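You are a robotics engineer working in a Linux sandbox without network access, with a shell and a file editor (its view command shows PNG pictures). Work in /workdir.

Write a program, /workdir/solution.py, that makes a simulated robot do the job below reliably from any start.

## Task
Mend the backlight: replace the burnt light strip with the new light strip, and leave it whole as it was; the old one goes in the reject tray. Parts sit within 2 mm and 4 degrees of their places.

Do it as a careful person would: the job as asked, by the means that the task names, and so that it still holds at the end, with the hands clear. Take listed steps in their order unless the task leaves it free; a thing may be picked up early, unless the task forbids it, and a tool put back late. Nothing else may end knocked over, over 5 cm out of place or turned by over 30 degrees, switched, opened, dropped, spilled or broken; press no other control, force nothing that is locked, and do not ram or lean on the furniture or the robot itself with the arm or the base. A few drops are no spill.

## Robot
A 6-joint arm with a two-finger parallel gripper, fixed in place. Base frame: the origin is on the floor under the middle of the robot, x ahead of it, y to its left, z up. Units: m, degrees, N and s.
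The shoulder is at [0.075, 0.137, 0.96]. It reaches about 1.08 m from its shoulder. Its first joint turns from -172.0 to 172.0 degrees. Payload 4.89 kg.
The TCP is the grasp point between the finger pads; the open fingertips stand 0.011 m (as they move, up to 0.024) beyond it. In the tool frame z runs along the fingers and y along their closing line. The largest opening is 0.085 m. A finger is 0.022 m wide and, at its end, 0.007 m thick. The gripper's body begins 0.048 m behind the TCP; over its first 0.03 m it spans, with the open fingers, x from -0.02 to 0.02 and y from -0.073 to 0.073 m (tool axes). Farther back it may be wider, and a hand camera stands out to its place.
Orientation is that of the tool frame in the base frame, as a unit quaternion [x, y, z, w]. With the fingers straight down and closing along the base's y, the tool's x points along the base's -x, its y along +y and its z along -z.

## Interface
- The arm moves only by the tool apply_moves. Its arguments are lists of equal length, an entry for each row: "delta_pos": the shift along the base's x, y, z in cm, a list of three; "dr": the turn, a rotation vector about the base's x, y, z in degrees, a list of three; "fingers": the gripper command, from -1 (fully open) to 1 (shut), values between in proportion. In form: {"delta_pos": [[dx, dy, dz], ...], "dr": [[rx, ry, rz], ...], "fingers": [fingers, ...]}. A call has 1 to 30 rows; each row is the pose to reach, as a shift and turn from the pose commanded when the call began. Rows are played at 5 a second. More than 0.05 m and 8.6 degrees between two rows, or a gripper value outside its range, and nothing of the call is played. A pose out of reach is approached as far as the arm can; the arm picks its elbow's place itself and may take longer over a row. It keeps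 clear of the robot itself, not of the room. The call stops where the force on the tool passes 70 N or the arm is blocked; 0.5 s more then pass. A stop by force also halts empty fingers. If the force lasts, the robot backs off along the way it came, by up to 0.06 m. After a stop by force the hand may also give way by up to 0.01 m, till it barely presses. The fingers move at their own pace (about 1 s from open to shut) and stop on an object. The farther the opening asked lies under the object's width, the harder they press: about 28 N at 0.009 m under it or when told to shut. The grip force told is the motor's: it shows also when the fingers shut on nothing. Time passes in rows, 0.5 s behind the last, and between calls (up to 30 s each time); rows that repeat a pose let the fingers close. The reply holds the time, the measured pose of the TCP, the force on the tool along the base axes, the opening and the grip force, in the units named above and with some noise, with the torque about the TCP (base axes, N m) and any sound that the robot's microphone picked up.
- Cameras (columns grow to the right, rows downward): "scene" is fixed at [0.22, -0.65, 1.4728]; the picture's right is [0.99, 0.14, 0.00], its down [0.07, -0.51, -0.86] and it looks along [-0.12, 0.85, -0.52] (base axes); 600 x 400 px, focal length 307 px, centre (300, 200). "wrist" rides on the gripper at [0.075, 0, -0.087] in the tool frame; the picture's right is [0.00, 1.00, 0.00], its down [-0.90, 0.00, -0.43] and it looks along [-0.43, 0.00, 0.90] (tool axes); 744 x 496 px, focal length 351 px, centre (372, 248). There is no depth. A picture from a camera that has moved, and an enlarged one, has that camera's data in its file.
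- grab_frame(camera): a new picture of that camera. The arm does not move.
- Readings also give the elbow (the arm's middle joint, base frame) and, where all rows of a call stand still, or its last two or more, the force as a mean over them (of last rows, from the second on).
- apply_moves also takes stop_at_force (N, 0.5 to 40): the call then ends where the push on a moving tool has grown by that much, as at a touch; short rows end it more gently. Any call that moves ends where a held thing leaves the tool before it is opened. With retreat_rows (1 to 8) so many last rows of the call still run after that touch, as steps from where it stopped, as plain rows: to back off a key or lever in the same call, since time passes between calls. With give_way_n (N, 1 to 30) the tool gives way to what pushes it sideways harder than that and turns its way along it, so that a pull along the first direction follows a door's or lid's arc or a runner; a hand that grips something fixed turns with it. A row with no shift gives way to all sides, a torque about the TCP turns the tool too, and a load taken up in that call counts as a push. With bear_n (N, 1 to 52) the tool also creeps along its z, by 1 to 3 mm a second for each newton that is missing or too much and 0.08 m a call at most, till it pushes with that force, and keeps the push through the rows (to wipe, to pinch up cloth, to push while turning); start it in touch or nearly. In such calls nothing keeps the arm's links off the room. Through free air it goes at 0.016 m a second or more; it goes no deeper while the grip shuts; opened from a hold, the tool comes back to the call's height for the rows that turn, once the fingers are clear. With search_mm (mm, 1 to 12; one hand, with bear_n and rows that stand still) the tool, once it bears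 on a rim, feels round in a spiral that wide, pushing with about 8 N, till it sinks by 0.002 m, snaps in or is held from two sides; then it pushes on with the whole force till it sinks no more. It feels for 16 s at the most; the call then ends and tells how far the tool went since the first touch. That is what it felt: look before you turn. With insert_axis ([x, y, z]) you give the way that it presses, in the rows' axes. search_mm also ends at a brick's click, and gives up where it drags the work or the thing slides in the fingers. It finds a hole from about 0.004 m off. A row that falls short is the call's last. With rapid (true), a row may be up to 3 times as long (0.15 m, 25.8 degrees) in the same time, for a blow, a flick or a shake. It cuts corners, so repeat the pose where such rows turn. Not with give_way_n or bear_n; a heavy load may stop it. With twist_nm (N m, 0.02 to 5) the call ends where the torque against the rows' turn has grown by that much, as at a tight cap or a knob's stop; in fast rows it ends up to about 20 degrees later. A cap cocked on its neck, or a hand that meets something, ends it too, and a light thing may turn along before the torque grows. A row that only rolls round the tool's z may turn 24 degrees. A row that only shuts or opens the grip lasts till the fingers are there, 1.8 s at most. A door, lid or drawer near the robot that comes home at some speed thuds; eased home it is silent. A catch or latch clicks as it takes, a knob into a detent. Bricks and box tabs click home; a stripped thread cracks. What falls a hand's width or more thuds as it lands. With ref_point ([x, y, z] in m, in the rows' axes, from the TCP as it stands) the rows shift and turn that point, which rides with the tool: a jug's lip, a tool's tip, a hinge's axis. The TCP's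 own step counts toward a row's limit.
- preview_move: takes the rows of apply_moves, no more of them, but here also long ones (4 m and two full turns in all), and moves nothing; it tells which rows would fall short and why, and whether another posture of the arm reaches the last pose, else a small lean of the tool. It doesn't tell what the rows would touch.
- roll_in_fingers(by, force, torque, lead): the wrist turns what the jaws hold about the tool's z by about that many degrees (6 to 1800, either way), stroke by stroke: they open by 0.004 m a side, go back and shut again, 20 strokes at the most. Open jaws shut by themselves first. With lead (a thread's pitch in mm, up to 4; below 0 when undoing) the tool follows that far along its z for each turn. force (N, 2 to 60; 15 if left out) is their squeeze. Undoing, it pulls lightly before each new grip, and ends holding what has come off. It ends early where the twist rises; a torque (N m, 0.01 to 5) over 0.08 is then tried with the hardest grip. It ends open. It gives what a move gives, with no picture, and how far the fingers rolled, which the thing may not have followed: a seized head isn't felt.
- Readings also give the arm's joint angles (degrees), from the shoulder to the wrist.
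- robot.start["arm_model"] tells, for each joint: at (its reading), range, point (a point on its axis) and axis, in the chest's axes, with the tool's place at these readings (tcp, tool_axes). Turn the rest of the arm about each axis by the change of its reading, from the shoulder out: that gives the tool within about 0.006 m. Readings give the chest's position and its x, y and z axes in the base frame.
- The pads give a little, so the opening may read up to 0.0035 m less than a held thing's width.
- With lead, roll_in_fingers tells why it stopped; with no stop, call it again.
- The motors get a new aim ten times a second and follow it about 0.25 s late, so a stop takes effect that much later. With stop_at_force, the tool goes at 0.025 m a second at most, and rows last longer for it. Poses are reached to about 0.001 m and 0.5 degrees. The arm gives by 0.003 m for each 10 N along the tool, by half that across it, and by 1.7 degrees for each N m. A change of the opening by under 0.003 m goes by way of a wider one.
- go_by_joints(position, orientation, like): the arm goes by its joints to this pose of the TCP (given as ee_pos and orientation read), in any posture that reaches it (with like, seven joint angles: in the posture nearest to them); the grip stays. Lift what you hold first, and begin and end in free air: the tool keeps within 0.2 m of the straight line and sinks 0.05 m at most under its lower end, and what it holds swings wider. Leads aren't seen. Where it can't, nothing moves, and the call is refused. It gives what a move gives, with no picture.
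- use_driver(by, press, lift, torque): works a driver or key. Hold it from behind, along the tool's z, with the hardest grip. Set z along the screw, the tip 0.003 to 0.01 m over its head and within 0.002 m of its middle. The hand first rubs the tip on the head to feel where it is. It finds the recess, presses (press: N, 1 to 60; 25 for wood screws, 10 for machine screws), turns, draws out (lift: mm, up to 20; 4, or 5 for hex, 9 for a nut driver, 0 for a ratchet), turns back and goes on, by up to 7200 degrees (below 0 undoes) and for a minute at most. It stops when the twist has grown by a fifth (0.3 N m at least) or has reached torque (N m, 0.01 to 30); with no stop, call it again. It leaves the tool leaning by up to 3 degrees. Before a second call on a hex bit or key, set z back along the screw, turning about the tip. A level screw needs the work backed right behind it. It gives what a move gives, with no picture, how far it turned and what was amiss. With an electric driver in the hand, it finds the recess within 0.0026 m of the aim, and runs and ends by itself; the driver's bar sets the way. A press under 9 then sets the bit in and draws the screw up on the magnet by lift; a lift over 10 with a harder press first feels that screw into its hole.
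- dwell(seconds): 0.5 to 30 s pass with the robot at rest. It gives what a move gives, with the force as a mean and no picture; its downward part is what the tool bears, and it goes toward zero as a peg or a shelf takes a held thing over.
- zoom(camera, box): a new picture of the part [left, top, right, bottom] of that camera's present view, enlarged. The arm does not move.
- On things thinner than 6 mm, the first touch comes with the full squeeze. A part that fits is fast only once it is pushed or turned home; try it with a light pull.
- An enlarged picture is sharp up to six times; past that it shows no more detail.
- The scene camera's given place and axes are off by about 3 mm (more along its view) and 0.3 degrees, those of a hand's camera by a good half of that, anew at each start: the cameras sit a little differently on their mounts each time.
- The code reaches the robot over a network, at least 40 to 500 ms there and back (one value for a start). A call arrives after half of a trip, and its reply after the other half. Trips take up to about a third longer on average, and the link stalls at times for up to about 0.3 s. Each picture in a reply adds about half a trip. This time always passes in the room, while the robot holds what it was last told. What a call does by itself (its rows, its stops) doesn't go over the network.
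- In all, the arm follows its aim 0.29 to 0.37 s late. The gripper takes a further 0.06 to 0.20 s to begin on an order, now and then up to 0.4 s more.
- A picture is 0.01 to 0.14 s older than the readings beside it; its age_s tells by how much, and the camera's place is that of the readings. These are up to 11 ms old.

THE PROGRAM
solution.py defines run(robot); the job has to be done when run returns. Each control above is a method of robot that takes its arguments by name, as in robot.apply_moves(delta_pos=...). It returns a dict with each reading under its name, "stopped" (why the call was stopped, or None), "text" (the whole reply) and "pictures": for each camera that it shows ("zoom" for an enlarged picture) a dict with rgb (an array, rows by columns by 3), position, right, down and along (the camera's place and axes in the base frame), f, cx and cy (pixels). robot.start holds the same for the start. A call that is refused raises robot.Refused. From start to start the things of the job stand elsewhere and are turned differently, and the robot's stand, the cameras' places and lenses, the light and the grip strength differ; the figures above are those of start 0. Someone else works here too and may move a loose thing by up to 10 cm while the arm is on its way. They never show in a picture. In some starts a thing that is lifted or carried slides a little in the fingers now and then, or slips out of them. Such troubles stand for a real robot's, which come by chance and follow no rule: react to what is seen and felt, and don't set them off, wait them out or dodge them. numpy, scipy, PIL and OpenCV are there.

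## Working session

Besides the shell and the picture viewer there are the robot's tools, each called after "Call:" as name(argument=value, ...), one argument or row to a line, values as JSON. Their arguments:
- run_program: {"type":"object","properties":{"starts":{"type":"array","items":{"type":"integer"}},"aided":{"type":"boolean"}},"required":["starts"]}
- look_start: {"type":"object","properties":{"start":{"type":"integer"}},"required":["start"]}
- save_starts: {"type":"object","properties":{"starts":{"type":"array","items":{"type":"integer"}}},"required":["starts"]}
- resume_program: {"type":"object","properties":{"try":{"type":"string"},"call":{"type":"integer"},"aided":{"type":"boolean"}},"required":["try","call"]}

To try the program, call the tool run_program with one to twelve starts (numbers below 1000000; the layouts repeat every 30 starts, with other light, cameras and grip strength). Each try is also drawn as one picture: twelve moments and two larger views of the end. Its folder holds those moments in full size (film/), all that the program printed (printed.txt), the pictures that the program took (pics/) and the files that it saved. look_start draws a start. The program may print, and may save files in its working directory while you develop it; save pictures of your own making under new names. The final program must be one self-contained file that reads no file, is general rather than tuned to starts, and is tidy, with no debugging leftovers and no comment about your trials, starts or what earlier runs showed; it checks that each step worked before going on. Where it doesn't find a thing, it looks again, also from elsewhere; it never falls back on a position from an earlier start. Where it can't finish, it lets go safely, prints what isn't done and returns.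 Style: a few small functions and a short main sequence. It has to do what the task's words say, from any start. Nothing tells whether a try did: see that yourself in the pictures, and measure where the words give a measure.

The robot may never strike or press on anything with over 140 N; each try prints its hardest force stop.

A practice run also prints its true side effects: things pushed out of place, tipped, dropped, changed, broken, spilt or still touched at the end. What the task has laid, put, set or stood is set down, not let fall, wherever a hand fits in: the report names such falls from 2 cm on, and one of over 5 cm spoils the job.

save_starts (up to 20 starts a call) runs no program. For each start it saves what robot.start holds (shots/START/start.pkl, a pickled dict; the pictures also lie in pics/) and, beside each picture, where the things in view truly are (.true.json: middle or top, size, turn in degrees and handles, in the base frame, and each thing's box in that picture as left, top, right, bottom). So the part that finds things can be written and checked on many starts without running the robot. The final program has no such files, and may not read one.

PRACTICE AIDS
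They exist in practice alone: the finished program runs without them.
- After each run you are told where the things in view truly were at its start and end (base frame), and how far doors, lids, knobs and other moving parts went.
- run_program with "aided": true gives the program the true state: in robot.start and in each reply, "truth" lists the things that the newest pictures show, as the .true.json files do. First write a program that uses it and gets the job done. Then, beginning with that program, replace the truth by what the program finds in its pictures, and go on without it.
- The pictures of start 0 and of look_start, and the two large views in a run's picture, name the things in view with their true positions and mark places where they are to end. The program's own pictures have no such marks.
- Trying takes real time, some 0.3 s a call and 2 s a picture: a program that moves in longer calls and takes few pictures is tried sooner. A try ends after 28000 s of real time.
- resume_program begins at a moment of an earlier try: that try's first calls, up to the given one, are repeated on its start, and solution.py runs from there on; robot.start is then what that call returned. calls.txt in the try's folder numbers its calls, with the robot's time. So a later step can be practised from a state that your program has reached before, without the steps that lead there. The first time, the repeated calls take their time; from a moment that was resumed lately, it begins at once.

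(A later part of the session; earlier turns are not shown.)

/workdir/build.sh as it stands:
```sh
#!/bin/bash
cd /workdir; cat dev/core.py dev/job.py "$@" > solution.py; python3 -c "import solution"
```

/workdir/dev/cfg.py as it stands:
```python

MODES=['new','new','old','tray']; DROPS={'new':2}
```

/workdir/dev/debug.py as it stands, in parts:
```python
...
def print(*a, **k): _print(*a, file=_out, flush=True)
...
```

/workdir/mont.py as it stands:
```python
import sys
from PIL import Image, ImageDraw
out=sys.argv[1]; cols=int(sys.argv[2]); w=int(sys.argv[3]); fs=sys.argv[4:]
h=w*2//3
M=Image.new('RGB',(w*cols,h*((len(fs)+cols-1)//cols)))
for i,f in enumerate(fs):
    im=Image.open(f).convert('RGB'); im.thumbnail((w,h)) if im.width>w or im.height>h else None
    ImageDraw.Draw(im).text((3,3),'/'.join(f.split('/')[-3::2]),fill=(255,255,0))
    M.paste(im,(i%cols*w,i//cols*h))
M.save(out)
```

```bash
cd /workdir && for s in 41 39 43; do echo == $s; awk '/FAKE/{f=1} f' runs/023_start$s/dbg.txt | grep -vE "Looking|^#[0-9-]+ (take|lay|fast)" | sed -e 's/the force on//' | cut -c1-165 | head -$([ $s = 41 ] && echo 32 || echo 14); done
```

```text
== 41
  #76 125s (-137.1,71.2,49.5) F (-0.2,1.0,-0.2) w 0.0002   FAKE the held thing left the tool; the commanded pose is now the measured one
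#79-82 follow_panel (-0.3,0.1,0.0)h-0.1t0.0  TRUE bac(0.2,-0.0,-7.2)h0t0
#85-89 measure_strip (-98.7,39.5,7.0)h-1.4t5.7(5.6,-0.1)  TRUE new(254.8,0.1,-19.2)h90t0 bur(-99.5,40.2,9.8)h-1t6
  #94 154s (-96.8,39.5,30.1) F (1.1,-0.4,0.6) w 0.0273    
  #101 166s (-135.4,70.5,37.3) F (-0.1,-0.4,0.4) w 0.0147    
#104-107 follow_panel (0.0,-0.1,0.0)h0.0t0.0  TRUE bac(0.2,-0.0,-7.2)h0t0
#110-114 measure_strip (-135.6,69.4,12.7)h44.6t0.5  TRUE new(254.8,0.1,-19.2)h90t0 bur(-136.3,69.9,16.8)h45t0
#114-117 follow_panel (-0.4,0.0,0.0)h-0.1t0.0  TRUE bac(0.2,-0.0,-7.2)h0t0
#120-124 measure_strip (254.9,0.3,-22.1)h90.0t0.0  TRUE new(254.8,0.1,-19.2)h90t0 bur(-136.3,69.9,16.8)h45t0
#134-134 held_strip was (0.8,0.0,17.5) is (0.8,0.0,17.5) (-0.0,-0.1,0.6) TRUE [('(1.2,0.2,15.1)', 0)]
  #135 224s (-1.0,-0.7,24.2) F (-0.8,-1.0,-0.2) w 0.0162    
#138-141 follow_panel (-0.5,-0.2,0.0)h0.0t0.0  TRUE bac(0.2,-0.0,-7.2)h0t0
#144-148 measure_strip (-0.5,-5.0,2.3)h-0.0t0.3  TRUE new(-0.5,-2.1,5.8)h0t28 bur(-136.3,69.9,16.8)h45t0
#158-158 held_strip was (-0.4,0.0,18.8) is (0.2,1.3,18.5) (-0.2,-0.6,16.0) TRUE [('(0.4,0.9,15.4)', 29)]
  #159 263s (0.3,3.9,22.8) F (0.3,0.0,1.1) w 0.0167    
#162-165 follow_panel (-0.3,-1.5,0.0)h-0.1t0.0  TRUE bac(0.2,-1.4,-7.2)h0t0
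#168-172 measure_strip (0.0,-4.1,2.7)h0.5t0.0  TRUE new(0.2,-1.4,5.8)h0t31 bur(-136.3,68.5,16.8)h45t0
#182-182 held_strip was (0.2,-0.0,18.8) is (0.6,1.9,17.5) (-0.1,-0.7,22.9) TRUE [('(0.1,0.8,14.2)', 51)]
  #183 303s (0.2,6.1,18.7) F (-0.8,-0.1,0.1) w 0.0094    
#186-189 follow_panel (-0.2,-3.3,0.0)h0.2t0.0  TRUE bac(-0.5,-3.6,-7.2)h0t0
#194-198 measure_strip TROUBLE the views of the strip do not agree TRUE new(0.2,-2.8,5.8)h0t96 bur(-136.3,67.1,16.8)h45t0
#209-211 follow_panel (-0.4,-3.1,0.0)h0.1t0.0  TRUE bac(-0.5,-3.6,-7.2)h0t0
#216-220 measure_strip TROUBLE the views of the strip do not agree TRUE new(0.2,-2.8,5.8)h0t96 bur(-136.3,67.1,16.8)h45t0
#231-233 follow_panel (-0.1,-3.3,0.0)h0.0t0.0  TRUE bac(-0.5,-3.6,-7.2)h0t0
#238-242 measure_strip TROUBLE the views of the strip do not agree TRUE new(0.2,-2.8,5.8)h0t96 bur(-136.3,67.1,16.8)h45t0
Stopped: no success in 6 tries. Not done: lay the new strip in; press the first pin in; press the second pin in; put the burnt strip in the reject tray.
END 253 calls 429.0 s  TRUE new(0.2,-2.8,5.8)h0t96 sup(-83.2,56.5,6.8)h1t0 sup(14.3,39.6,-2.2)h119t102 sup(-147.6,-0.8,-2.2)h-26t102 sup(-82.5,-63.0,6.8)h0t0 bur(-13
== 39
  #111 186s (165.2,1.1,50.2) F (-0.4,-0.1,-0.1) w 0.0001   FAKE the held thing left the tool; the commanded pose is now the measured one
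#114-117 follow_panel (0.2,0.6,0.0)h-0.2t0.0  TRUE bac(0.1,0.1,-7.0)h-0t0
#120-126 measure_strip (213.0,-0.3,-28.8)h82.8t1.6(0.2,1.6)  TRUE new(212.2,-0.1,-26.0)h83t12 bur(-136.3,68.9,17.0)h45t0
  #131 217s (213.2,2.3,-5.0) F (0.3,0.7,0.6) w 0.0275    
  #137 226s (217.0,29.8,-7.0) F (-0.3,0.2,0.8) w 0.0275    
#142-145 follow_panel (-0.0,0.4,0.0)h-0.1t0.0  TRUE bac(0.1,0.1,-7.0)h-0t0
#148-155 measure_strip (214.8,-0.5,-34.0)h83.7t0.0  TRUE new(215.0,-0.1,-31.0)h84t0 bur(-136.3,68.9,17.0)h45t0
  #160 263s (215.1,2.0,-5.9) F (-1.0,-0.2,1.3) w 0.0275    
  #165 271s (217.9,29.9,-7.4) F (-0.4,1.8,0.9) w 0.0275    
  #170 279s (212.5,-25.6,-4.7) F (-0.4,0.2,0.2) w 0.0275    
  #175 287s (221.4,55.2,-0.3) F (0.7,0.0,0.8) w 0.0275    
  #180 296s (209.7,-52.9,-2.3) F (0.7,0.5,1.4) w 0.0275    
#180-183 follow_panel (-1.9,0.3,0.0)h-0.4t0.0  TRUE bac(-2.1,0.9,-7.0)h-0t0
#186-193 measure_strip (214.9,-0.4,-34.3)h83.8t0.1  TRUE new(215.0,-0.1,-31.0)h84t0 bur(-137.8,68.9,17.0)h45t0
== 43
  #76 128s (-123.1,65.4,48.6) F (1.0,1.2,-0.4) w 0.0   FAKE the held thing left the tool; the commanded pose is now the measured one
#79-82 follow_panel (0.3,0.3,0.0)h0.0t0.0  TRUE bac(0.0,0.0,-7.1)h-0t0
#85-89 measure_strip (-74.7,38.1,10.8)h21.3t2.7(2.6,1.0)  TRUE new(254.6,-0.0,-19.1)h90t0 bur(-75.6,38.9,13.9)h22t11
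  #93 157s (-73.6,36.9,37.5) F (-1.3,0.5,0.7) w 0.0266    
  #99 166s (-47.6,48.0,31.3) F (0.4,-0.7,0.8) w 0.0266    
#104-107 follow_panel (-0.0,0.2,0.0)h0.0t0.0  TRUE bac(0.0,0.0,-7.1)h-0t0
#110-112 measure_strip TROUBLE the strip is not where it was expected TRUE new(254.6,-0.0,-19.1)h90t0 bur(-75.6,38.9,13.9)h24t47
#119-122 measure_strip TROUBLE the strip is not where it was expected TRUE new(254.6,-0.0,-19.1)h90t0 bur(-75.6,38.9,13.9)h24t47
#129-132 measure_strip TROUBLE the strip is not where it was expected TRUE new(254.6,-0.0,-19.1)h90t0 bur(-75.6,38.9,13.9)h24t47
#132-135 follow_panel (0.0,-0.0,0.0)h0.0t0.0  TRUE bac(0.0,0.0,-7.1)h-0t0
#138-140 measure_strip TROUBLE the strip is not where it was expected TRUE new(254.6,-0.0,-19.1)h90t0 bur(-75.6,38.9,13.9)h24t47
#147-150 measure_strip TROUBLE the strip is not where it was expected TRUE new(254.6,-0.0,-19.1)h90t0 bur(-75.6,38.9,13.9)h24t47
#157-159 follow_panel (-0.2,-0.1,0.0)h0.1t0.0  TRUE bac(0.0,0.0,-7.1)h-0t0
#162-164 measure_strip TROUBLE the strip is not where it was expected TRUE new(254.6,-0.0,-19.1)h90t0 bur(-75.6,38.9,13.9)h24t47
```

```bash
cd /workdir && python3 - <<'E'
import glob,re,numpy as np
rows={'held_strip':[],'held_pin':[]}
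for f in sorted(glob.glob('/workdir/runs/01[789]_*/dbg.txt')+glob.glob('/workdir/runs/02*/dbg.txt')):
    for l in open(f):
        m=re.search(r"(held_\w+) was \((.*?)\) is \((.*?)\) \((.*?)\) TRUE \[\('\((.*?)\)', (\d+)\)",l)
        if m:
            was,is_,e,t=[np.array(eval(m.group(k))) for k in (2,3,4,5)]
            d=t-was+[0,0,3 if 'strip' in m.group(1) else 6.3]
            rows[m.group(1)].append(d)
            if abs(d).max()>1.5 or int(m.group(6))>2 or abs(e[:2]).max()>1.5: print(f[14:-8],l[:140].strip())
for k,v in rows.items(): print(k,len(v),np.std(v,0).round(2))
E
```

```text
017_start0 #111-112 held_pin was (0.0,-0.0,28.0) is (-1.4,-0.0,28.0) (0.0,3.2,-0.0) TRUE [('(-0.4,-0.3,21.3)', 0)]
017_start0 #137-138 held_pin was (-0.7,-0.0,28.2) is (-1.5,-0.0,28.2) (-0.0,4.2,0.1) TRUE [('(-0.4,-0.2,21.9)', 0)]
017_start1 #135-136 held_pin was (-0.3,0.0,27.4) is (-1.2,-0.0,27.4) (0.0,3.9,-0.2) TRUE [('(-1.1,-0.1,20.6)', 0)]
017_start10 #107-108 held_pin was (0.3,-0.0,27.6) is (-0.8,-0.2,27.6) (0.0,3.8,-0.0) TRUE [('(0.4,0.1,21.2)', 0)]
017_start10 #133-134 held_pin was (0.2,-0.0,27.6) is (-0.6,-0.2,27.6) (0.0,3.9,-0.1) TRUE [('(0.9,-0.4,21.3)', 0)]
017_start10 #161-162 held_strip was (0.8,-0.0,20.6) is (0.8,0.0,20.6) (0.0,0.0,0.0) TRUE [('(1.4,-0.2,16.0)', 0)]
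017_start11 #107-108 held_pin was (-0.3,0.0,27.9) is (-1.1,0.0,27.9) (0.0,3.7,0.0) TRUE [('(-0.0,0.6,22.3)', 0)]
017_start11 #133-134 held_pin was (-0.4,-0.0,27.5) is (-1.9,0.0,27.5) (0.0,3.7,0.0) TRUE [('(-0.4,-0.3,21.3)', 0)]
017_start5 #107-108 held_pin was (-1.1,-0.0,26.8) is (-2.2,0.0,26.8) (0.0,3.7,0.3) TRUE [('(-1.6,0.4,20.3)', 1)]
017_start6 #135-136 held_pin was (0.3,-0.0,27.3) is (-0.8,0.0,27.3) (-0.0,3.8,0.1) TRUE [('(0.4,-0.1,20.8)', 0)]
017_start7 #77-78 held_strip was (0.9,0.0,20.3) is (0.6,0.2,21.4) (4.0,-0.5,0.0) TRUE [('(1.4,-0.2,20.1)', 3)]
017_start7 #107-108 held_pin was (0.6,-0.0,26.8) is (-0.9,0.1,26.8) (0.0,3.6,-0.1) TRUE [('(0.6,-0.1,20.5)', 0)]
017_start7 #133-134 held_pin was (1.2,-0.0,26.7) is (0.4,0.0,26.7) (-0.0,3.8,-0.2) TRUE [('(0.9,0.4,21.3)', 0)]
017_start8 #135-136 held_pin was (-0.6,-0.0,26.7) is (-1.9,-0.1,26.7) (0.0,3.6,-0.1) TRUE [('(-0.3,0.4,19.7)', 0)]
018_start13 #181-182 held_strip was (0.5,0.0,17.5) is (0.5,0.0,17.5) (0.0,0.0,0.0) TRUE [('(0.5,-0.6,12.8)', 0)]
018_start15 #79-80 held_strip was (-0.5,0.0,19.1) is (-0.8,-0.1,21.6) (0.0,0.5,0.0) TRUE [('(-0.1,0.1,19.4)', 1)]
018_start17 #81-82 held_strip was (0.6,-0.0,19.2) is (0.6,-0.4,21.0) (-0.2,2.5,-0.0) TRUE [('(0.9,-0.1,18.6)', 2)]
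018_start22 #79-80 held_strip was (0.8,0.0,17.7) is (0.4,0.1,18.9) (0.1,0.1,0.0) TRUE [('(0.0,-0.2,16.6)', 0)]
018_start23 #79-80 held_strip was (-0.6,0.0,17.9) is (-0.7,-0.1,19.8) (0.0,0.3,-0.0) TRUE [('(-0.8,-0.5,17.5)', 0)]
021_start29 #156-157 held_pin was (0.6,0.0,27.3) is (0.6,0.0,24.9) (0.0,2.6,0.0) TRUE [('(-0.3,0.1,20.9)', 0)]
021_start29 #188-189 held_pin was (-0.5,0.0,26.5) is (-0.5,0.0,26.7) (0.0,-2.6,0.0) TRUE [('(-0.1,-0.2,19.8)', 3)]
021_start30 #110-110 held_strip was (-0.2,-0.0,18.8) is (-0.2,-0.0,21.1) (0.0,0.2,-0.5) TRUE [('(0.3,-0.4,18.5)', 0)]
023_start37 #216-216 held_strip was (0.5,-0.0,18.2) is (0.4,-0.9,17.8) (0.4,-0.1,-11.8) TRUE [('(-0.0,-0.7,15.5)', 21)]
023_start41 #158-158 held_strip was (-0.4,0.0,18.8) is (0.2,1.3,18.5) (-0.2,-0.6,16.0) TRUE [('(0.4,0.9,15.4)', 29)]
023_start41 #182-182 held_strip was (0.2,-0.0,18.8) is (0.6,1.9,17.5) (-0.1,-0.7,22.9) TRUE [('(0.1,0.8,14.2)', 51)]
held_strip 93 [0.43 0.34 0.96]
held_pin 80 [0.35 0.31 0.54]
```

```bash
cd /workdir && ./build.sh && wc -l solution.py && cp solution.py dev/v1_solution.py
```

```text
725 solution.py
```

Call:
run_program(
  starts=[104,105,106,107,108,109,110,111,112,113,114,115],
)

```text
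start 104: the program ran to its end; ended at 449 s after 267 calls; force stops 0; side effects: none; picture: runs/024_start104/film.png
truly, at the start (base frame, m): light strip middle [0.548, 0.477, 0.779], turned -45.0 degrees; new light strip middle [0.41, 0.7, 0.757], turned 45.0 degrees; light strip middle [0.633, 0.562, 0.779], turned -45.0 degrees; support pin middle [0.49, 0.536, 0.783], turned -45.0 degrees; support pin middle [0.606, 0.419, 0.783], turned -45.0 degrees; support pin middle [0.532, 0.578, 0.783], turned -45.0 degrees; support pin middle [0.649, 0.462, 0.783], turned -45.0 degrees; support pin middle [0.574, 0.621, 0.783], turned -45.0 degrees; support pin middle [0.691, 0.504, 0.783], turned -45.0 degrees; burnt light strip middle [0.59, 0.52, 0.779], turned -45.0 degrees; reject tray top [0.815, 0.311, 0.744], turned -56.0 degrees; backlight panel middle [0.59, 0.52, 0.769], turned -45.0 degrees; leaflet middle [0.75, 0.68, 0.883], turned -45.0 degrees; reject tray middle [0.815, 0.311, 0.753], turned -56.0 degrees
truly, at the end (base frame, m): light strip middle [0.548, 0.477, 0.779], turned -45.0 degrees; new light strip middle [0.591, 0.52, 0.779], turned -45.0 degrees; light strip middle [0.633, 0.562, 0.779], turned -45.0 degrees; support pin middle [0.49, 0.536, 0.783], turned -45.0 degrees; support pin middle [0.606, 0.419, 0.783], turned -45.0 degrees; support pin middle [0.532, 0.578, 0.782], turned -45.0 degrees; support pin middle [0.649, 0.461, 0.782], turned -45.0 degrees; support pin middle [0.574, 0.621, 0.783], turned -45.0 degrees; support pin middle [0.691, 0.504, 0.783], turned -45.0 degrees; burnt light strip middle [0.814, 0.314, 0.749], turned 34.0 degrees; reject tray top [0.815, 0.311, 0.744], turned -56.0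 degrees; backlight panel middle [0.59, 0.52, 0.769], turned -45.0 degrees; leaflet middle [0.75, 0.68, 0.883], turned -45.0 degrees; reject tray middle [0.815, 0.311, 0.753], turned -56.0 degrees; green loom middle [0.895, 0.216, 0.743]; green plug middle [0.977, 0.299, 0.745], turned -45.0 degrees
The backlight is mended.

start 105: the program ran to its end; ended at 448 s after 273 calls; force stops 0; side effects: none; picture: runs/024_start105/film.png
truly, at the start (base frame, m): light strip middle [0.442, 0.442, 0.779], turned -45.0 degrees; new light strip middle [0.304, 0.665, 0.757], turned 45.0 degrees; light strip middle [0.527, 0.527, 0.779], turned -45.0 degrees; support pin middle [0.384, 0.5, 0.783], turned -45.0 degrees; support pin middle [0.426, 0.543, 0.783], turned -45.0 degrees; support pin middle [0.543, 0.426, 0.783], turned -45.0 degrees; support pin middle [0.468, 0.585, 0.783], turned -45.0 degrees; support pin middle [0.585, 0.469, 0.783], turned -45.0 degrees; burnt light strip middle [0.484, 0.484, 0.779], turned -45.0 degrees; reject tray top [0.734, 0.281, 0.744], turned -39.0 degrees
truly, at the end (base frame, m): light strip middle [0.442, 0.442, 0.779], turned -45.0 degrees; new light strip middle [0.484, 0.484, 0.779], turned -45.0 degrees; light strip middle [0.527, 0.527, 0.779], turned -45.0 degrees; support pin middle [0.384, 0.5, 0.783], turned -45.0 degrees; support pin middle [0.5, 0.384, 0.783], turned -45.0 degrees; support pin middle [0.426, 0.543, 0.782], turned -47.0 degrees; support pin middle [0.543, 0.426, 0.782], turned -45.0 degrees; support pin middle [0.468, 0.585, 0.783], turned -45.0 degrees; support pin middle [0.585, 0.469, 0.783], turned -45.0 degrees; burnt light strip middle [0.733, 0.282, 0.749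], turned 51.0 degrees; reject tray top [0.734, 0.281, 0.744], turned -39.0 degrees; backlight panel middle [0.484, 0.484, 0.769], turned -45.0 degrees; leaflet middle [0.627, 0.67, 0.883], turned -44.0 degrees; reject tray middle [0.734, 0.281, 0.753], turned -39.0 degrees; green loom middle [0.789, 0.18, 0.743]; green plug middle [0.871, 0.263, 0.745], turned -45.0 degrees
The backlight is mended.

start 106: the program ran to its end; ended at 485 s after 269 calls; force stops 0; side effects: none; picture: runs/024_start106/film.png
truly, at the start (base frame, m): light strip middle [0.477, 0.548, 0.779], turned -45.0 degrees; new light strip middle [0.339, 0.771, 0.757], turned 45.0 degrees; light strip middle [0.562, 0.633, 0.779], turned -45.0 degrees; support pin middle [0.419, 0.606, 0.783], turned -45.0 degrees; support pin middle [0.536, 0.49, 0.783], turned -45.0 degrees; support pin middle [0.461, 0.649, 0.783], turned -45.0 degrees; support pin middle [0.578, 0.532, 0.783], turned -45.0 degrees; support pin middle [0.504, 0.691, 0.783], turned -45.0 degrees; support pin middle [0.62, 0.575, 0.783], turned -45.0 degrees; burnt light strip middle [0.52, 0.591, 0.779], turned -45.0 degrees; reject tray top [0.771, 0.396, 0.744], turned -34.0 degrees; backlight panel middle [0.52, 0.591, 0.769], turned -45.0 degrees; reject tray middle [0.771, 0.396, 0.753], turned -34.0 degrees; green plug middle [0.741, 0.204, 0.745], turned -45.0 degrees; green loom middle [0.824, 0.286, 0.743]
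truly, at the end (base frame, m): light strip middle [0.477, 0.548, 0.779], turned -45.0 degrees; new light strip middle [0.519, 0.591, 0.779], turned -45.0 degrees; light strip middle [0.562, 0.633, 0.779], turned -45.0 degrees; support pin middle [0.419, 0.606, 0.783], turned -45.0 degrees; support pin middle [0.536, 0.49, 0.783], turned -45.0 degrees; support pin middle [0.461, 0.649, 0.782], turned -45.0 degrees; support pin middle [0.578, 0.532, 0.782], turned -43.0 degrees; support pin middle [0.504, 0.691, 0.783], turned -45.0 degrees; support pin middle [0.62, 0.575, 0.783], turned -45.0 degrees; burnt light strip middle [0.769, 0.398, 0.749], turned 56.0 degrees; reject tray top [0.771, 0.396, 0.744], turned -34.0 degrees; backlight panel middle [0.52, 0.591, 0.769], turned -45.0 degrees; leaflet middle [0.678, 0.759, 0.883], turned -46.0 degrees; reject tray middle [0.771, 0.396, 0.753], turned -34.0 degrees; green loom middle [0.824, 0.286, 0.743]; green plug middle [0.906, 0.369, 0.745], turned -45.0 degrees
The backlight is mended.

start 107: the program ran to its end; ended at 470 s after 276 calls; force stops 0; side effects: none; picture: runs/024_start107/film.png
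truly, at the start (base frame, m): light strip middle [0.548, 0.477, 0.779], turned -45.0 degrees; new light strip middle [0.41, 0.7, 0.757], turned 45.0 degrees; light strip middle [0.633, 0.562, 0.779], turned -45.0 degrees; support pin middle [0.49, 0.536, 0.783], turned -45.0 degrees; support pin middle [0.606, 0.419, 0.783], turned -45.0 degrees; support pin middle [0.532, 0.578, 0.783], turned -45.0 degrees; support pin middle [0.649, 0.461, 0.783], turned -45.0 degrees; support pin middle [0.691, 0.504, 0.783], turned -45.0 degrees; burnt light strip middle [0.59, 0.52, 0.779], turned -45.0 degrees; reject tray top [0.831, 0.375, 0.744], turned -42.0 degrees; green plug middle [0.812, 0.133, 0.745], turned -45.0 degrees
truly, at the end (base frame, m): light strip middle [0.548, 0.477, 0.779], turned -45.0 degrees; new light strip middle [0.59, 0.519, 0.779], turned -45.0 degrees; light strip middle [0.633, 0.562, 0.779], turned -45.0 degrees; support pin middle [0.49, 0.536, 0.783], turned -45.0 degrees; support pin middle [0.606, 0.419, 0.783], turned -45.0 degrees; support pin middle [0.532, 0.578, 0.782], turned -44.0 degrees; support pin middle [0.649, 0.461, 0.782], turned -45.0 degrees; support pin middle [0.575, 0.621, 0.783], turned -45.0 degrees; support pin middle [0.691, 0.504, 0.783], turned -45.0 degrees; burnt light strip middle [0.829, 0.375, 0.749], turned 48.0 degrees; reject tray top [0.831, 0.374, 0.744], turned -42.0 degrees; backlight panel middle [0.59, 0.52, 0.769], turned -45.0 degrees; leaflet middle [0.743, 0.689, 0.883], turned -47.0 degrees; reject tray middle [0.831, 0.374, 0.753], turned -42.0 degrees; green loom middle [0.895, 0.215, 0.743]; green plug middle [0.812, 0.133, 0.745], turned -45.0 degrees
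The backlight is mended.

start 108: the program ran to its end; ended at 474 s after 273 calls; force stops 0; side effects: none; picture: runs/024_start108/film.png
truly, at the start (base frame, m): light strip middle [0.477, 0.407, 0.779], turned -45.0 degrees; new light strip middle [0.339, 0.629, 0.757], turned 45.0 degrees; light strip middle [0.562, 0.491, 0.779], turned -45.0 degrees; support pin middle [0.419, 0.465, 0.783], turned -45.0 degrees; support pin middle [0.536, 0.348, 0.783], turned -45.0 degrees; support pin middle [0.461, 0.507, 0.783], turned -45.0 degrees; support pin middle [0.578, 0.391, 0.783], turned -45.0 degrees; support pin middle [0.62, 0.433, 0.783], turned -45.0 degrees; burnt light strip middle [0.52, 0.449, 0.779], turned -45.0 degrees; reject tray top [0.772, 0.297, 0.744], turned -44.0 degrees; green plug middle [0.741, 0.062, 0.745], turned -45.0 degrees; backlight panel middle [0.52, 0.449, 0.769], turned -45.0 degrees; reject tray middle [0.772, 0.297, 0.753], turned -44.0 degrees; yellow plug middle [0.773, 0.03, 0.745], turned -45.0 degrees; green loom middle [0.824, 0.145, 0.743]; red plug middle [0.805, -0.001, 0.745], turned -45.0 degrees
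truly, at the end (base frame, m): light strip middle [0.477, 0.407, 0.779], turned -45.0 degrees; new light strip middle [0.52, 0.45, 0.779], turned -45.0 degrees; light strip middle [0.562, 0.492, 0.779], turned -45.0 degrees; support pin middle [0.419, 0.465, 0.783], turned -45.0 degrees; support pin middle [0.536, 0.348, 0.783], turned -45.0 degrees; support pin middle [0.461, 0.507, 0.782], turned -45.0 degrees; support pin middle [0.578, 0.391, 0.782], turned -45.0 degrees; support pin middle [0.504, 0.55, 0.783], turned -45.0 degrees; support pin middle [0.62, 0.433, 0.783], turned -45.0 degrees; burnt light strip middle [0.772, 0.298, 0.749], turned 46.0 degrees; reject tray top [0.772, 0.297, 0.744], turned -44.0 degrees; backlight panel middle [0.52, 0.449, 0.769], turned -45.0 degrees; leaflet middle [0.685, 0.614, 0.883], turned -45.0 degrees; reject tray middle [0.772, 0.297, 0.753], turned -44.0 degrees; green loom middle [0.824, 0.145, 0.743]; green plug middle [0.907, 0.228, 0.745], turned -45.0 degrees
The backlight is mended.

start 109: the program ran to its end; ended at 547 s after 288 calls; force stops 0; side effects: none; picture: runs/024_start109/film.png
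truly, at the start (base frame, m): light strip middle [0.406, 0.477, 0.779], turned -45.0 degrees; new light strip middle [0.269, 0.7, 0.757], turned 45.0 degrees; light strip middle [0.491, 0.562, 0.779], turned -45.0 degrees; burnt light strip middle [0.449, 0.52, 0.779], turned -45.0 degrees; reject tray top [0.678, 0.339, 0.744], turned -49.0 degrees; green plug middle [0.67, 0.133, 0.745], turned -45.0 degrees; yellow plug middle [0.702, 0.101, 0.745], turned -45.0 degrees; red plug middle [0.734, 0.069, 0.745], turned -45.0 degrees; green loom middle [0.753, 0.216, 0.743]; yellow loom middle [0.785, 0.184, 0.743]; red loom middle [0.817, 0.152, 0.743]; reject tray middle [0.678, 0.339, 0.753], turned -49.0 degrees; green plug middle [0.836, 0.299, 0.745], turned -45.0 degrees; red plug middle [0.899, 0.235, 0.745], turned -45.0 degrees
truly, at the end (base frame, m): light strip middle [0.406, 0.477, 0.779], turned -45.0 degrees; new light strip middle [0.449, 0.52, 0.779], turned -45.0 degrees; light strip middle [0.491, 0.562, 0.779], turned -45.0 degrees; support pin middle [0.348, 0.536, 0.783], turned -45.0 degrees; support pin middle [0.465, 0.419, 0.783], turned -45.0 degrees; support pin middle [0.39, 0.578, 0.782], turned -45.0 degrees; support pin middle [0.507, 0.461, 0.782], turned -44.0 degrees; support pin middle [0.433, 0.62, 0.783], turned -45.0 degrees; support pin middle [0.55, 0.504, 0.783], turned -45.0 degrees; burnt light strip middle [0.677, 0.34, 0.749], turned 41.0 degrees; reject tray top [0.678, 0.338, 0.744], turned -49.0 degrees; backlight panel middle [0.449, 0.52, 0.769], turned -45.0 degrees; leaflet middle [0.612, 0.682, 0.883], turned -45.0 degrees; reject tray middle [0.678, 0.338, 0.753], turned -49.0 degrees; green loom middle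 [0.753, 0.216, 0.743]; green plug middle [0.836, 0.299, 0.745], turned -45.0 degrees
The backlight is mended.

start 110: the program ran to its end; ended at 510 s after 281 calls; force stops 0; side effects: none; picture: runs/024_start110/film.png
truly, at the start (base frame, m): light strip middle [0.548, 0.477, 0.779], turned -45.0 degrees; new light strip middle [0.41, 0.7, 0.757], turned 45.0 degrees; light strip middle [0.633, 0.562, 0.779], turned -45.0 degrees; support pin middle [0.606, 0.419, 0.783], turned -45.0 degrees; support pin middle [0.649, 0.462, 0.783], turned -45.0 degrees; support pin middle [0.691, 0.504, 0.783], turned -45.0 degrees; burnt light strip middle [0.59, 0.52, 0.779], turned -45.0 degrees; reject tray top [0.816, 0.294, 0.744], turned -36.0 degrees; green plug middle [0.812, 0.133, 0.745], turned -45.0 degrees; yellow plug middle [0.844, 0.101, 0.745], turned -45.0 degrees
truly, at the end (base frame, m): light strip middle [0.548, 0.478, 0.779], turned -45.0 degrees; new light strip middle [0.59, 0.52, 0.779], turned -45.0 degrees; light strip middle [0.633, 0.562, 0.779], turned -45.0 degrees; support pin middle [0.489, 0.536, 0.783], turned -45.0 degrees; support pin middle [0.606, 0.419, 0.783], turned -45.0 degrees; support pin middle [0.532, 0.578, 0.782], turned -45.0 degrees; support pin middle [0.649, 0.461, 0.782], turned -42.0 degrees; support pin middle [0.574, 0.621, 0.783], turned -45.0 degrees; support pin middle [0.691, 0.504, 0.783], turned -45.0 degrees; burnt light strip middle [0.817, 0.299, 0.749], turned 54.0 degrees; reject tray top [0.816, 0.294, 0.744], turned -36.0 degrees; backlight panel middle [0.59, 0.52, 0.769], turned -45.0 degrees; leaflet middle [0.755, 0.685, 0.883], turned -45.0 degrees; reject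 tray middle [0.816, 0.294, 0.753], turned -36.0 degrees; green loom middle [0.895, 0.216, 0.743]; green plug middle [0.977, 0.299, 0.745], turned -45.0 degrees
The backlight is mended.

start 111: the program ran to its end; ended at 458 s after 265 calls; force stops 0; side effects: none; picture: runs/024_start111/film.png
truly, at the start (base frame, m): light strip middle [0.548, 0.477, 0.779], turned -45.0 degrees; new light strip middle [0.41, 0.7, 0.757], turned 45.0 degrees; light strip middle [0.633, 0.562, 0.779], turned -45.0 degrees; support pin middle [0.49, 0.536, 0.783], turned -45.0 degrees; support pin middle [0.606, 0.419, 0.783], turned -45.0 degrees; support pin middle [0.532, 0.578, 0.783], turned -45.0 degrees; support pin middle [0.649, 0.462, 0.783], turned -45.0 degrees; support pin middle [0.574, 0.621, 0.783], turned -45.0 degrees; support pin middle [0.691, 0.504, 0.783], turned -45.0 degrees; burnt light strip middle [0.59, 0.52, 0.779], turned -45.0 degrees; reject tray top [0.831, 0.319, 0.744], turned -36.0 degrees; backlight panel middle [0.59, 0.52, 0.769], turned -45.0 degrees
truly, at the end (base frame, m): light strip middle [0.548, 0.477, 0.779], turned -45.0 degrees; new light strip middle [0.591, 0.52, 0.779], turned -45.0 degrees; light strip middle [0.633, 0.562, 0.779], turned -45.0 degrees; support pin middle [0.49, 0.536, 0.783], turned -45.0 degrees; support pin middle [0.606, 0.419, 0.783], turned -45.0 degrees; support pin middle [0.532, 0.578, 0.782], turned -48.0 degrees; support pin middle [0.649, 0.462, 0.782], turned -19.0 degrees; support pin middle [0.575, 0.621, 0.783], turned -45.0 degrees; support pin middle [0.691, 0.504, 0.783], turned -45.0 degrees; burnt light strip middle [0.83, 0.321, 0.749], turned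 54.0 degrees; reject tray top [0.831, 0.319, 0.744], turned -36.0 degrees; backlight panel middle [0.59, 0.52, 0.769], turned -45.0 degrees; leaflet middle [0.75, 0.688, 0.883], turned -46.0 degrees; reject tray middle [0.831, 0.319, 0.753], turned -36.0 degrees; green loom middle [0.895, 0.216, 0.743]; green plug middle [0.977, 0.299, 0.745], turned -45.0 degrees
The backlight is mended.

start 112: the program ran to its end; ended at 459 s after 273 calls; force stops 0; side effects: none; picture: runs/024_start112/film.png
truly, at the start (base frame, m): light strip middle [0.442, 0.513, 0.779], turned -45.0 degrees; new light strip middle [0.304, 0.735, 0.757], turned 45.0 degrees; light strip middle [0.527, 0.598, 0.779], turned -45.0 degrees; support pin middle [0.383, 0.571, 0.783], turned -45.0 degrees; support pin middle [0.5, 0.454, 0.783], turned -45.0 degrees; support pin middle [0.426, 0.613, 0.783], turned -45.0 degrees; support pin middle [0.543, 0.497, 0.783], turned -45.0 degrees; support pin middle [0.468, 0.656, 0.783], turned -45.0 degrees; support pin middle [0.585, 0.539, 0.783], turned -45.0 degrees; burnt light strip middle [0.484, 0.555, 0.779], turned -45.0 degrees; reject tray top [0.701, 0.324, 0.744], turned -48.0 degrees; backlight panel middle [0.484, 0.555, 0.769], turned -45.0 degrees
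truly, at the end (base frame, m): light strip middle [0.442, 0.513, 0.779], turned -45.0 degrees; new light strip middle [0.484, 0.555, 0.779], turned -45.0 degrees; light strip middle [0.527, 0.598, 0.779], turned -45.0 degrees; support pin middle [0.383, 0.571, 0.783], turned -45.0 degrees; support pin middle [0.5, 0.454, 0.783], turned -45.0 degrees; support pin middle [0.426, 0.614, 0.782], turned -43.0 degrees; support pin middle [0.543, 0.497, 0.782], turned -45.0 degrees; support pin middle [0.468, 0.656, 0.783], turned -45.0 degrees; support pin middle [0.585, 0.539, 0.783], turned -45.0 degrees; burnt light strip middle [0.7, 0.327, 0.749], turned 42.0 degrees; reject tray top [0.702, 0.324, 0.744], turned -48.0 degrees; backlight panel middle [0.484, 0.555, 0.769], turned -45.0 degrees; leaflet middle [0.648, 0.719, 0.883], turned -45.0 degrees; reject tray middle [0.702, 0.324, 0.753], turned -48.0 degrees; green loom middle [0.789, 0.251, 0.743]; green plug middle [0.871, 0.334, 0.745], turned -45.0 degrees
The backlight is mended.

start 113: the program ran to its end; ended at 482 s after 270 calls; force stops 0; side effects: none; picture: runs/024_start113/film.png
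truly, at the start (base frame, m): light strip middle [0.583, 0.513, 0.779], turned -45.0 degrees; new light strip middle [0.445, 0.735, 0.757], turned 45.0 degrees; light strip middle [0.668, 0.598, 0.779], turned -45.0 degrees; support pin middle [0.525, 0.571, 0.783], turned -45.0 degrees; support pin middle [0.642, 0.454, 0.783], turned -45.0 degrees; support pin middle [0.567, 0.613, 0.783], turned -45.0 degrees; support pin middle [0.684, 0.497, 0.783], turned -45.0 degrees; support pin middle [0.61, 0.656, 0.783], turned -45.0 degrees; support pin middle [0.727, 0.539, 0.783], turned -45.0 degrees; burnt light strip middle [0.626, 0.555, 0.779], turned -45.0 degrees; reject tray top [0.843, 0.353, 0.744], turned -49.0 degrees; backlight panel middle [0.626, 0.555, 0.769], turned -45.0 degrees; reject tray middle [0.843, 0.353, 0.753], turned -49.0 degrees; green plug middle [0.847, 0.168, 0.745], turned -45.0 degrees
truly, at the end (base frame, m): light strip middle [0.583, 0.513, 0.779], turned -45.0 degrees; new light strip middle [0.626, 0.555, 0.779], turned -45.0 degrees; light strip middle [0.668, 0.598, 0.779], turned -45.0 degrees; support pin middle [0.525, 0.571, 0.783], turned -45.0 degrees; support pin middle [0.642, 0.454, 0.783], turned -45.0 degrees; support pin middle [0.568, 0.613, 0.782], turned -45.0 degrees; support pin middle [0.684, 0.497, 0.782], turned -45.0 degrees; support pin middle [0.61, 0.656, 0.783], turned -45.0 degrees; support pin middle [0.727, 0.539, 0.783], turned -45.0 degrees; burnt light strip middle [0.844, 0.356, 0.749], turned 41.0 degrees; reject tray top [0.843, 0.353, 0.744], turned -49.0 degrees; reject tray middle [0.843, 0.353, 0.753], turned -49.0 degrees; green loom middle [0.93, 0.251, 0.743]; green plug middle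 [1.013, 0.334, 0.745], turned -45.0 degrees; yellow loom middle [0.962, 0.219, 0.743]; yellow plug middle [1.044, 0.302, 0.745], turned -45.0 degrees
Stopped: a move was out of reach. Not done: .

start 114: the program ran to its end; ended at 469 s after 277 calls; force stops 0; side effects: none; picture: runs/024_start114/film.png
truly, at the start (base frame, m): light strip middle [0.477, 0.336, 0.779], turned -45.0 degrees; new light strip middle [0.339, 0.559, 0.757], turned 45.0 degrees; light strip middle [0.562, 0.421, 0.779], turned -45.0 degrees; support pin middle [0.419, 0.394, 0.783], turned -45.0 degrees; support pin middle [0.536, 0.278, 0.783], turned -45.0 degrees; support pin middle [0.461, 0.437, 0.783], turned -45.0 degrees; support pin middle [0.578, 0.32, 0.783], turned -45.0 degrees; support pin middle [0.504, 0.479, 0.783], turned -45.0 degrees; support pin middle [0.62, 0.363, 0.783], turned -45.0 degrees; burnt light strip middle [0.52, 0.378, 0.779], turned -45.0 degrees; reject tray top [0.789, 0.211, 0.744], turned -34.0 degrees; backlight panel middle [0.52, 0.378, 0.769], turned -45.0 degrees; leaflet middle [0.675, 0.539, 0.883], turned -46.0 degrees
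truly, at the end (base frame, m): light strip middle [0.477, 0.336, 0.779], turned -45.0 degrees; new light strip middle [0.52, 0.378, 0.779], turned -45.0 degrees; light strip middle [0.562, 0.421, 0.779], turned -45.0 degrees; support pin middle [0.548, 0.316, 0.774], turned -119.0 degrees; support pin middle [0.62, 0.362, 0.783], turned -45.0 degrees; burnt light strip middle [0.566, 0.233, 0.793], turned 0.0 degrees; reject tray top [0.789, 0.211, 0.744], turned -34.0 degrees; backlight panel middle [0.52, 0.378, 0.769], turned -45.0 degrees; reject tray middle [0.789, 0.211, 0.753], turned -34.0 degrees; leaflet middle [0.675, 0.539, 0.883], turned -46.0 degrees; green plug middle [0.741, -0.008, 0.745], turned -45.0 degrees; green loom middle [0.824, 0.074, 0.743]; yellow plug middle [0.773, -0.04, 0.745], turned -45.0 degrees; yellow loom middle [0.856, 0.043, 0.743]; green plug middle [0.906, 0.157, 0.745], turned -45.0 degrees
Looking again: the strip is held fast.
Looking again: a pin is missing.
Looking again: a pin is missing.
Looking again: a pin is missing.
Looking again: a pin is missing.
Looking again: a pin is missing.
Looking again: a pin is missing.
Stopped: no success in 6 tries. Not done: press the first pin in; press the second pin in; put the burnt strip in the reject tray.

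start 115: the program ran to its end; ended at 443 s after 269 calls; force stops 0; side effects: none; picture: runs/024_start115/film.png
truly, at the start (base frame, m): light strip middle [0.477, 0.619, 0.779], turned -45.0 degrees; new light strip middle [0.339, 0.841, 0.757], turned 45.0 degrees; light strip middle [0.562, 0.704, 0.779], turned -45.0 degrees; burnt light strip middle [0.52, 0.661, 0.779], turned -45.0 degrees; reject tray top [0.737, 0.437, 0.744], turned -59.0 degrees
truly, at the end (base frame, m): light strip middle [0.477, 0.619, 0.779], turned -45.0 degrees; new light strip middle [0.52, 0.661, 0.779], turned -45.0 degrees; light strip middle [0.562, 0.704, 0.779], turned -45.0 degrees; support pin middle [0.419, 0.677, 0.783], turned -45.0 degrees; support pin middle [0.536, 0.56, 0.783], turned -45.0 degrees; support pin middle [0.461, 0.72, 0.782], turned -45.0 degrees; support pin middle [0.578, 0.603, 0.782], turned -45.0 degrees; support pin middle [0.504, 0.762, 0.783], turned -45.0 degrees; support pin middle [0.62, 0.645, 0.783], turned -45.0 degrees; burnt light strip middle [0.737, 0.438, 0.749], turned 31.0 degrees; reject tray top [0.737, 0.437, 0.744], turned -59.0 degrees; backlight panel middle [0.52, 0.661, 0.769], turned -45.0 degrees; leaflet middle [0.672, 0.838, 0.883], turned -44.0 degrees; reject tray middle [0.737, 0.437, 0.753], turned -59.0 degrees; green loom middle [0.824, 0.357, 0.743]; green plug middle [0.741, 0.274, 0.745], turned -45.0 degrees
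The backlight is mended.
```

```bash
cd /workdir; for r in $(ls -dv runs/024_*); do echo "$r: $(cut -c1-150 $r/printed.txt)"; done
```

```text
runs/024_start104: The backlight is mended.
runs/024_start105: The backlight is mended.
runs/024_start106: The backlight is mended.
runs/024_start107: The backlight is mended.
runs/024_start108: The backlight is mended.
runs/024_start109: The backlight is mended.
runs/024_start110: The backlight is mended.
runs/024_start111: The backlight is mended.
runs/024_start112: The backlight is mended.
runs/024_start113: Stopped: a move was out of reach. Not done: .
runs/024_start114: Looking again: the strip is held fast.
Looking again: a pin is missing.
Looking again: a pin is missing.
Looking again: a pin is missing.
Looking again: a pin is missing.
Looking again: a pin is missing.
Looking again: a pin is missing.
Stopped: no success in 6 tries. Not done: press the first pin in; press the second pin in; put the burnt strip in the reject tray.
runs/024_start115: The backlight is mended.
```

```bash
cd /workdir && ls runs/024_start114/pics/*.png | xargs -n1 basename | tr '\n' ' ' | cut -c1-900; echo; python3 mont.py /tmp/a.png 4 372 $(ls runs/024_start114/pics/*zoom.png | sed -n 2,13p)
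```

```text
000_scene.png 000_wrist.png 002_wrist.png 003_zoom.png 006_wrist.png 008_wrist.png 012_wrist.png 015_wrist.png 017_wrist.png 021_wrist.png 024_wrist.png 027_wrist.png 029_wrist.png 033_zoom.png 035_zoom.png 053_zoom.png 055_zoom.png 060_zoom.png 062_zoom.png 080_zoom.png 082_zoom.png 101_wrist.png 104_wrist.png 107_wrist.png 109_wrist.png 112_zoom.png 115_zoom.png 119_zoom.png 121_zoom.png 143_wrist.png 146_wrist.png 149_wrist.png 151_wrist.png 154_wrist.png 158_wrist.png 160_wrist.png 162_wrist.png 174_wrist.png 182_wrist.png 185_wrist.png 187_wrist.png 189_wrist.png 193_wrist.png 196_zoom.png 198_zoom.png 201_wrist.png 204_wrist.png 206_wrist.png 209_zoom.png 211_zoom.png 214_wrist.png 218_zoom.png 220_zoom.png 223_wrist.png 225_wrist.png 228_wrist.png 231_zoom.png 233_zoom.png 236_wrist.png 239_zoom.png 241_zoom.png 245_wrist.png 247_wrist.png 249_wrist.png 252_zoom.png 255_zoom.png 2
```

View /tmp/a.png

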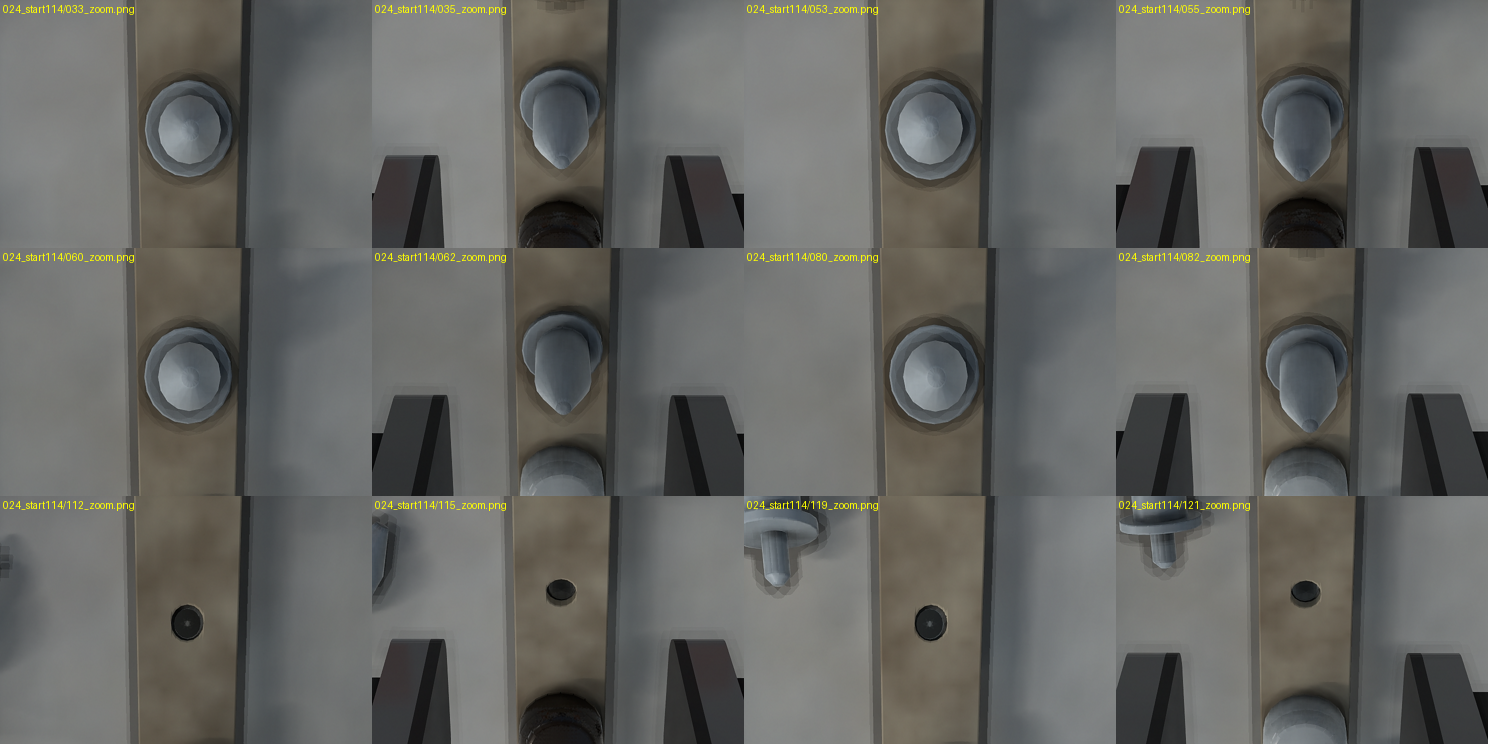

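```bash
cd /workdir && sed -n '33,53p;82,101p' runs/024_start114/calls.txt | cut -c1-60 | tr '\n' ';' | sed 's/ s apply_moves//g'; echo; echo -e "\nMODES=[]; DROPS={}" > dev/cfg.py; ./build.sh dev/debug.py dev/cfg.py
```

```text
33 53.8;34 56.2;35 59.8;36 62.8;37 65.6;38 67.5;39 69.3;40 70.7;41 72.1;42 72.2 s zoom;43 74.1;44 74.3 s zoom;45 75.5;46 78.1;47 79.5;48 79.7 s zoom;49 81.6;50 81.7 s zoom;51 83.5;52 85.5;53 87.3;82 142.7;83 142.9 s grab_frame;84 148.2;85 148.3 s grab_frame;86 152.1;87 152.2 s grab_frame;88 154.2;89 155.6;90 155.8 s zoom;91 157.7;92 157.9 s zoom;93 159.1;94 161.7;95 163.1;96 163.2 s zoom;97 165.2;98 165.3 s zoom;99 167.2;100 168.6;101 170.2;
```

Call:
run_program(
  starts=[114],
  aided=true,
)

```text
start 114: the program ran to its end; ended at 473 s after 262 calls; force stops 0; side effects: none; picture: runs/025_start114/film.png
truly, at the start (base frame, m): light strip middle [0.477, 0.336, 0.779], turned -45.0 degrees; new light strip middle [0.339, 0.559, 0.757], turned 45.0 degrees; light strip middle [0.562, 0.421, 0.779], turned -45.0 degrees; support pin middle [0.419, 0.394, 0.783], turned -45.0 degrees; support pin middle [0.536, 0.278, 0.783], turned -45.0 degrees; support pin middle [0.461, 0.437, 0.783], turned -45.0 degrees; support pin middle [0.578, 0.32, 0.783], turned -45.0 degrees; support pin middle [0.504, 0.479, 0.783], turned -45.0 degrees; support pin middle [0.62, 0.363, 0.783], turned -45.0 degrees; burnt light strip middle [0.52, 0.378, 0.779], turned -45.0 degrees; reject tray top [0.789, 0.211, 0.744], turned -34.0 degrees; backlight panel middle [0.52, 0.378, 0.769], turned -45.0 degrees; leaflet middle [0.675, 0.539, 0.883], turned -46.0 degrees
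truly, at the end (base frame, m): light strip middle [0.477, 0.336, 0.779], turned -45.0 degrees; new light strip middle [0.519, 0.378, 0.779], turned -45.0 degrees; light strip middle [0.562, 0.421, 0.779], turned -45.0 degrees; support pin middle [0.419, 0.394, 0.783], turned -45.0 degrees; support pin middle [0.536, 0.278, 0.783], turned -45.0 degrees; support pin middle [0.461, 0.437, 0.782], turned -45.0 degrees; support pin middle [0.578, 0.32, 0.782], turned -44.0 degrees; support pin middle [0.504, 0.479, 0.783], turned -45.0 degrees; support pin middle [0.62, 0.362, 0.783], turned -45.0 degrees; burnt light strip middle [0.788, 0.214, 0.749], turned 56.0 degrees; reject tray top [0.789, 0.211, 0.744], turned -34.0 degrees; backlight panel middle [0.52, 0.378, 0.769], turned -45.0 degrees; leaflet middle [0.675, 0.539, 0.883], turned -46.0 degrees; reject tray middle [0.789, 0.211, 0.753], turned -34.0 degrees; green loom middle [0.824, 0.074, 0.743]; green plug middle [0.741, -0.008, 0.745], turned -45.0 degrees
```

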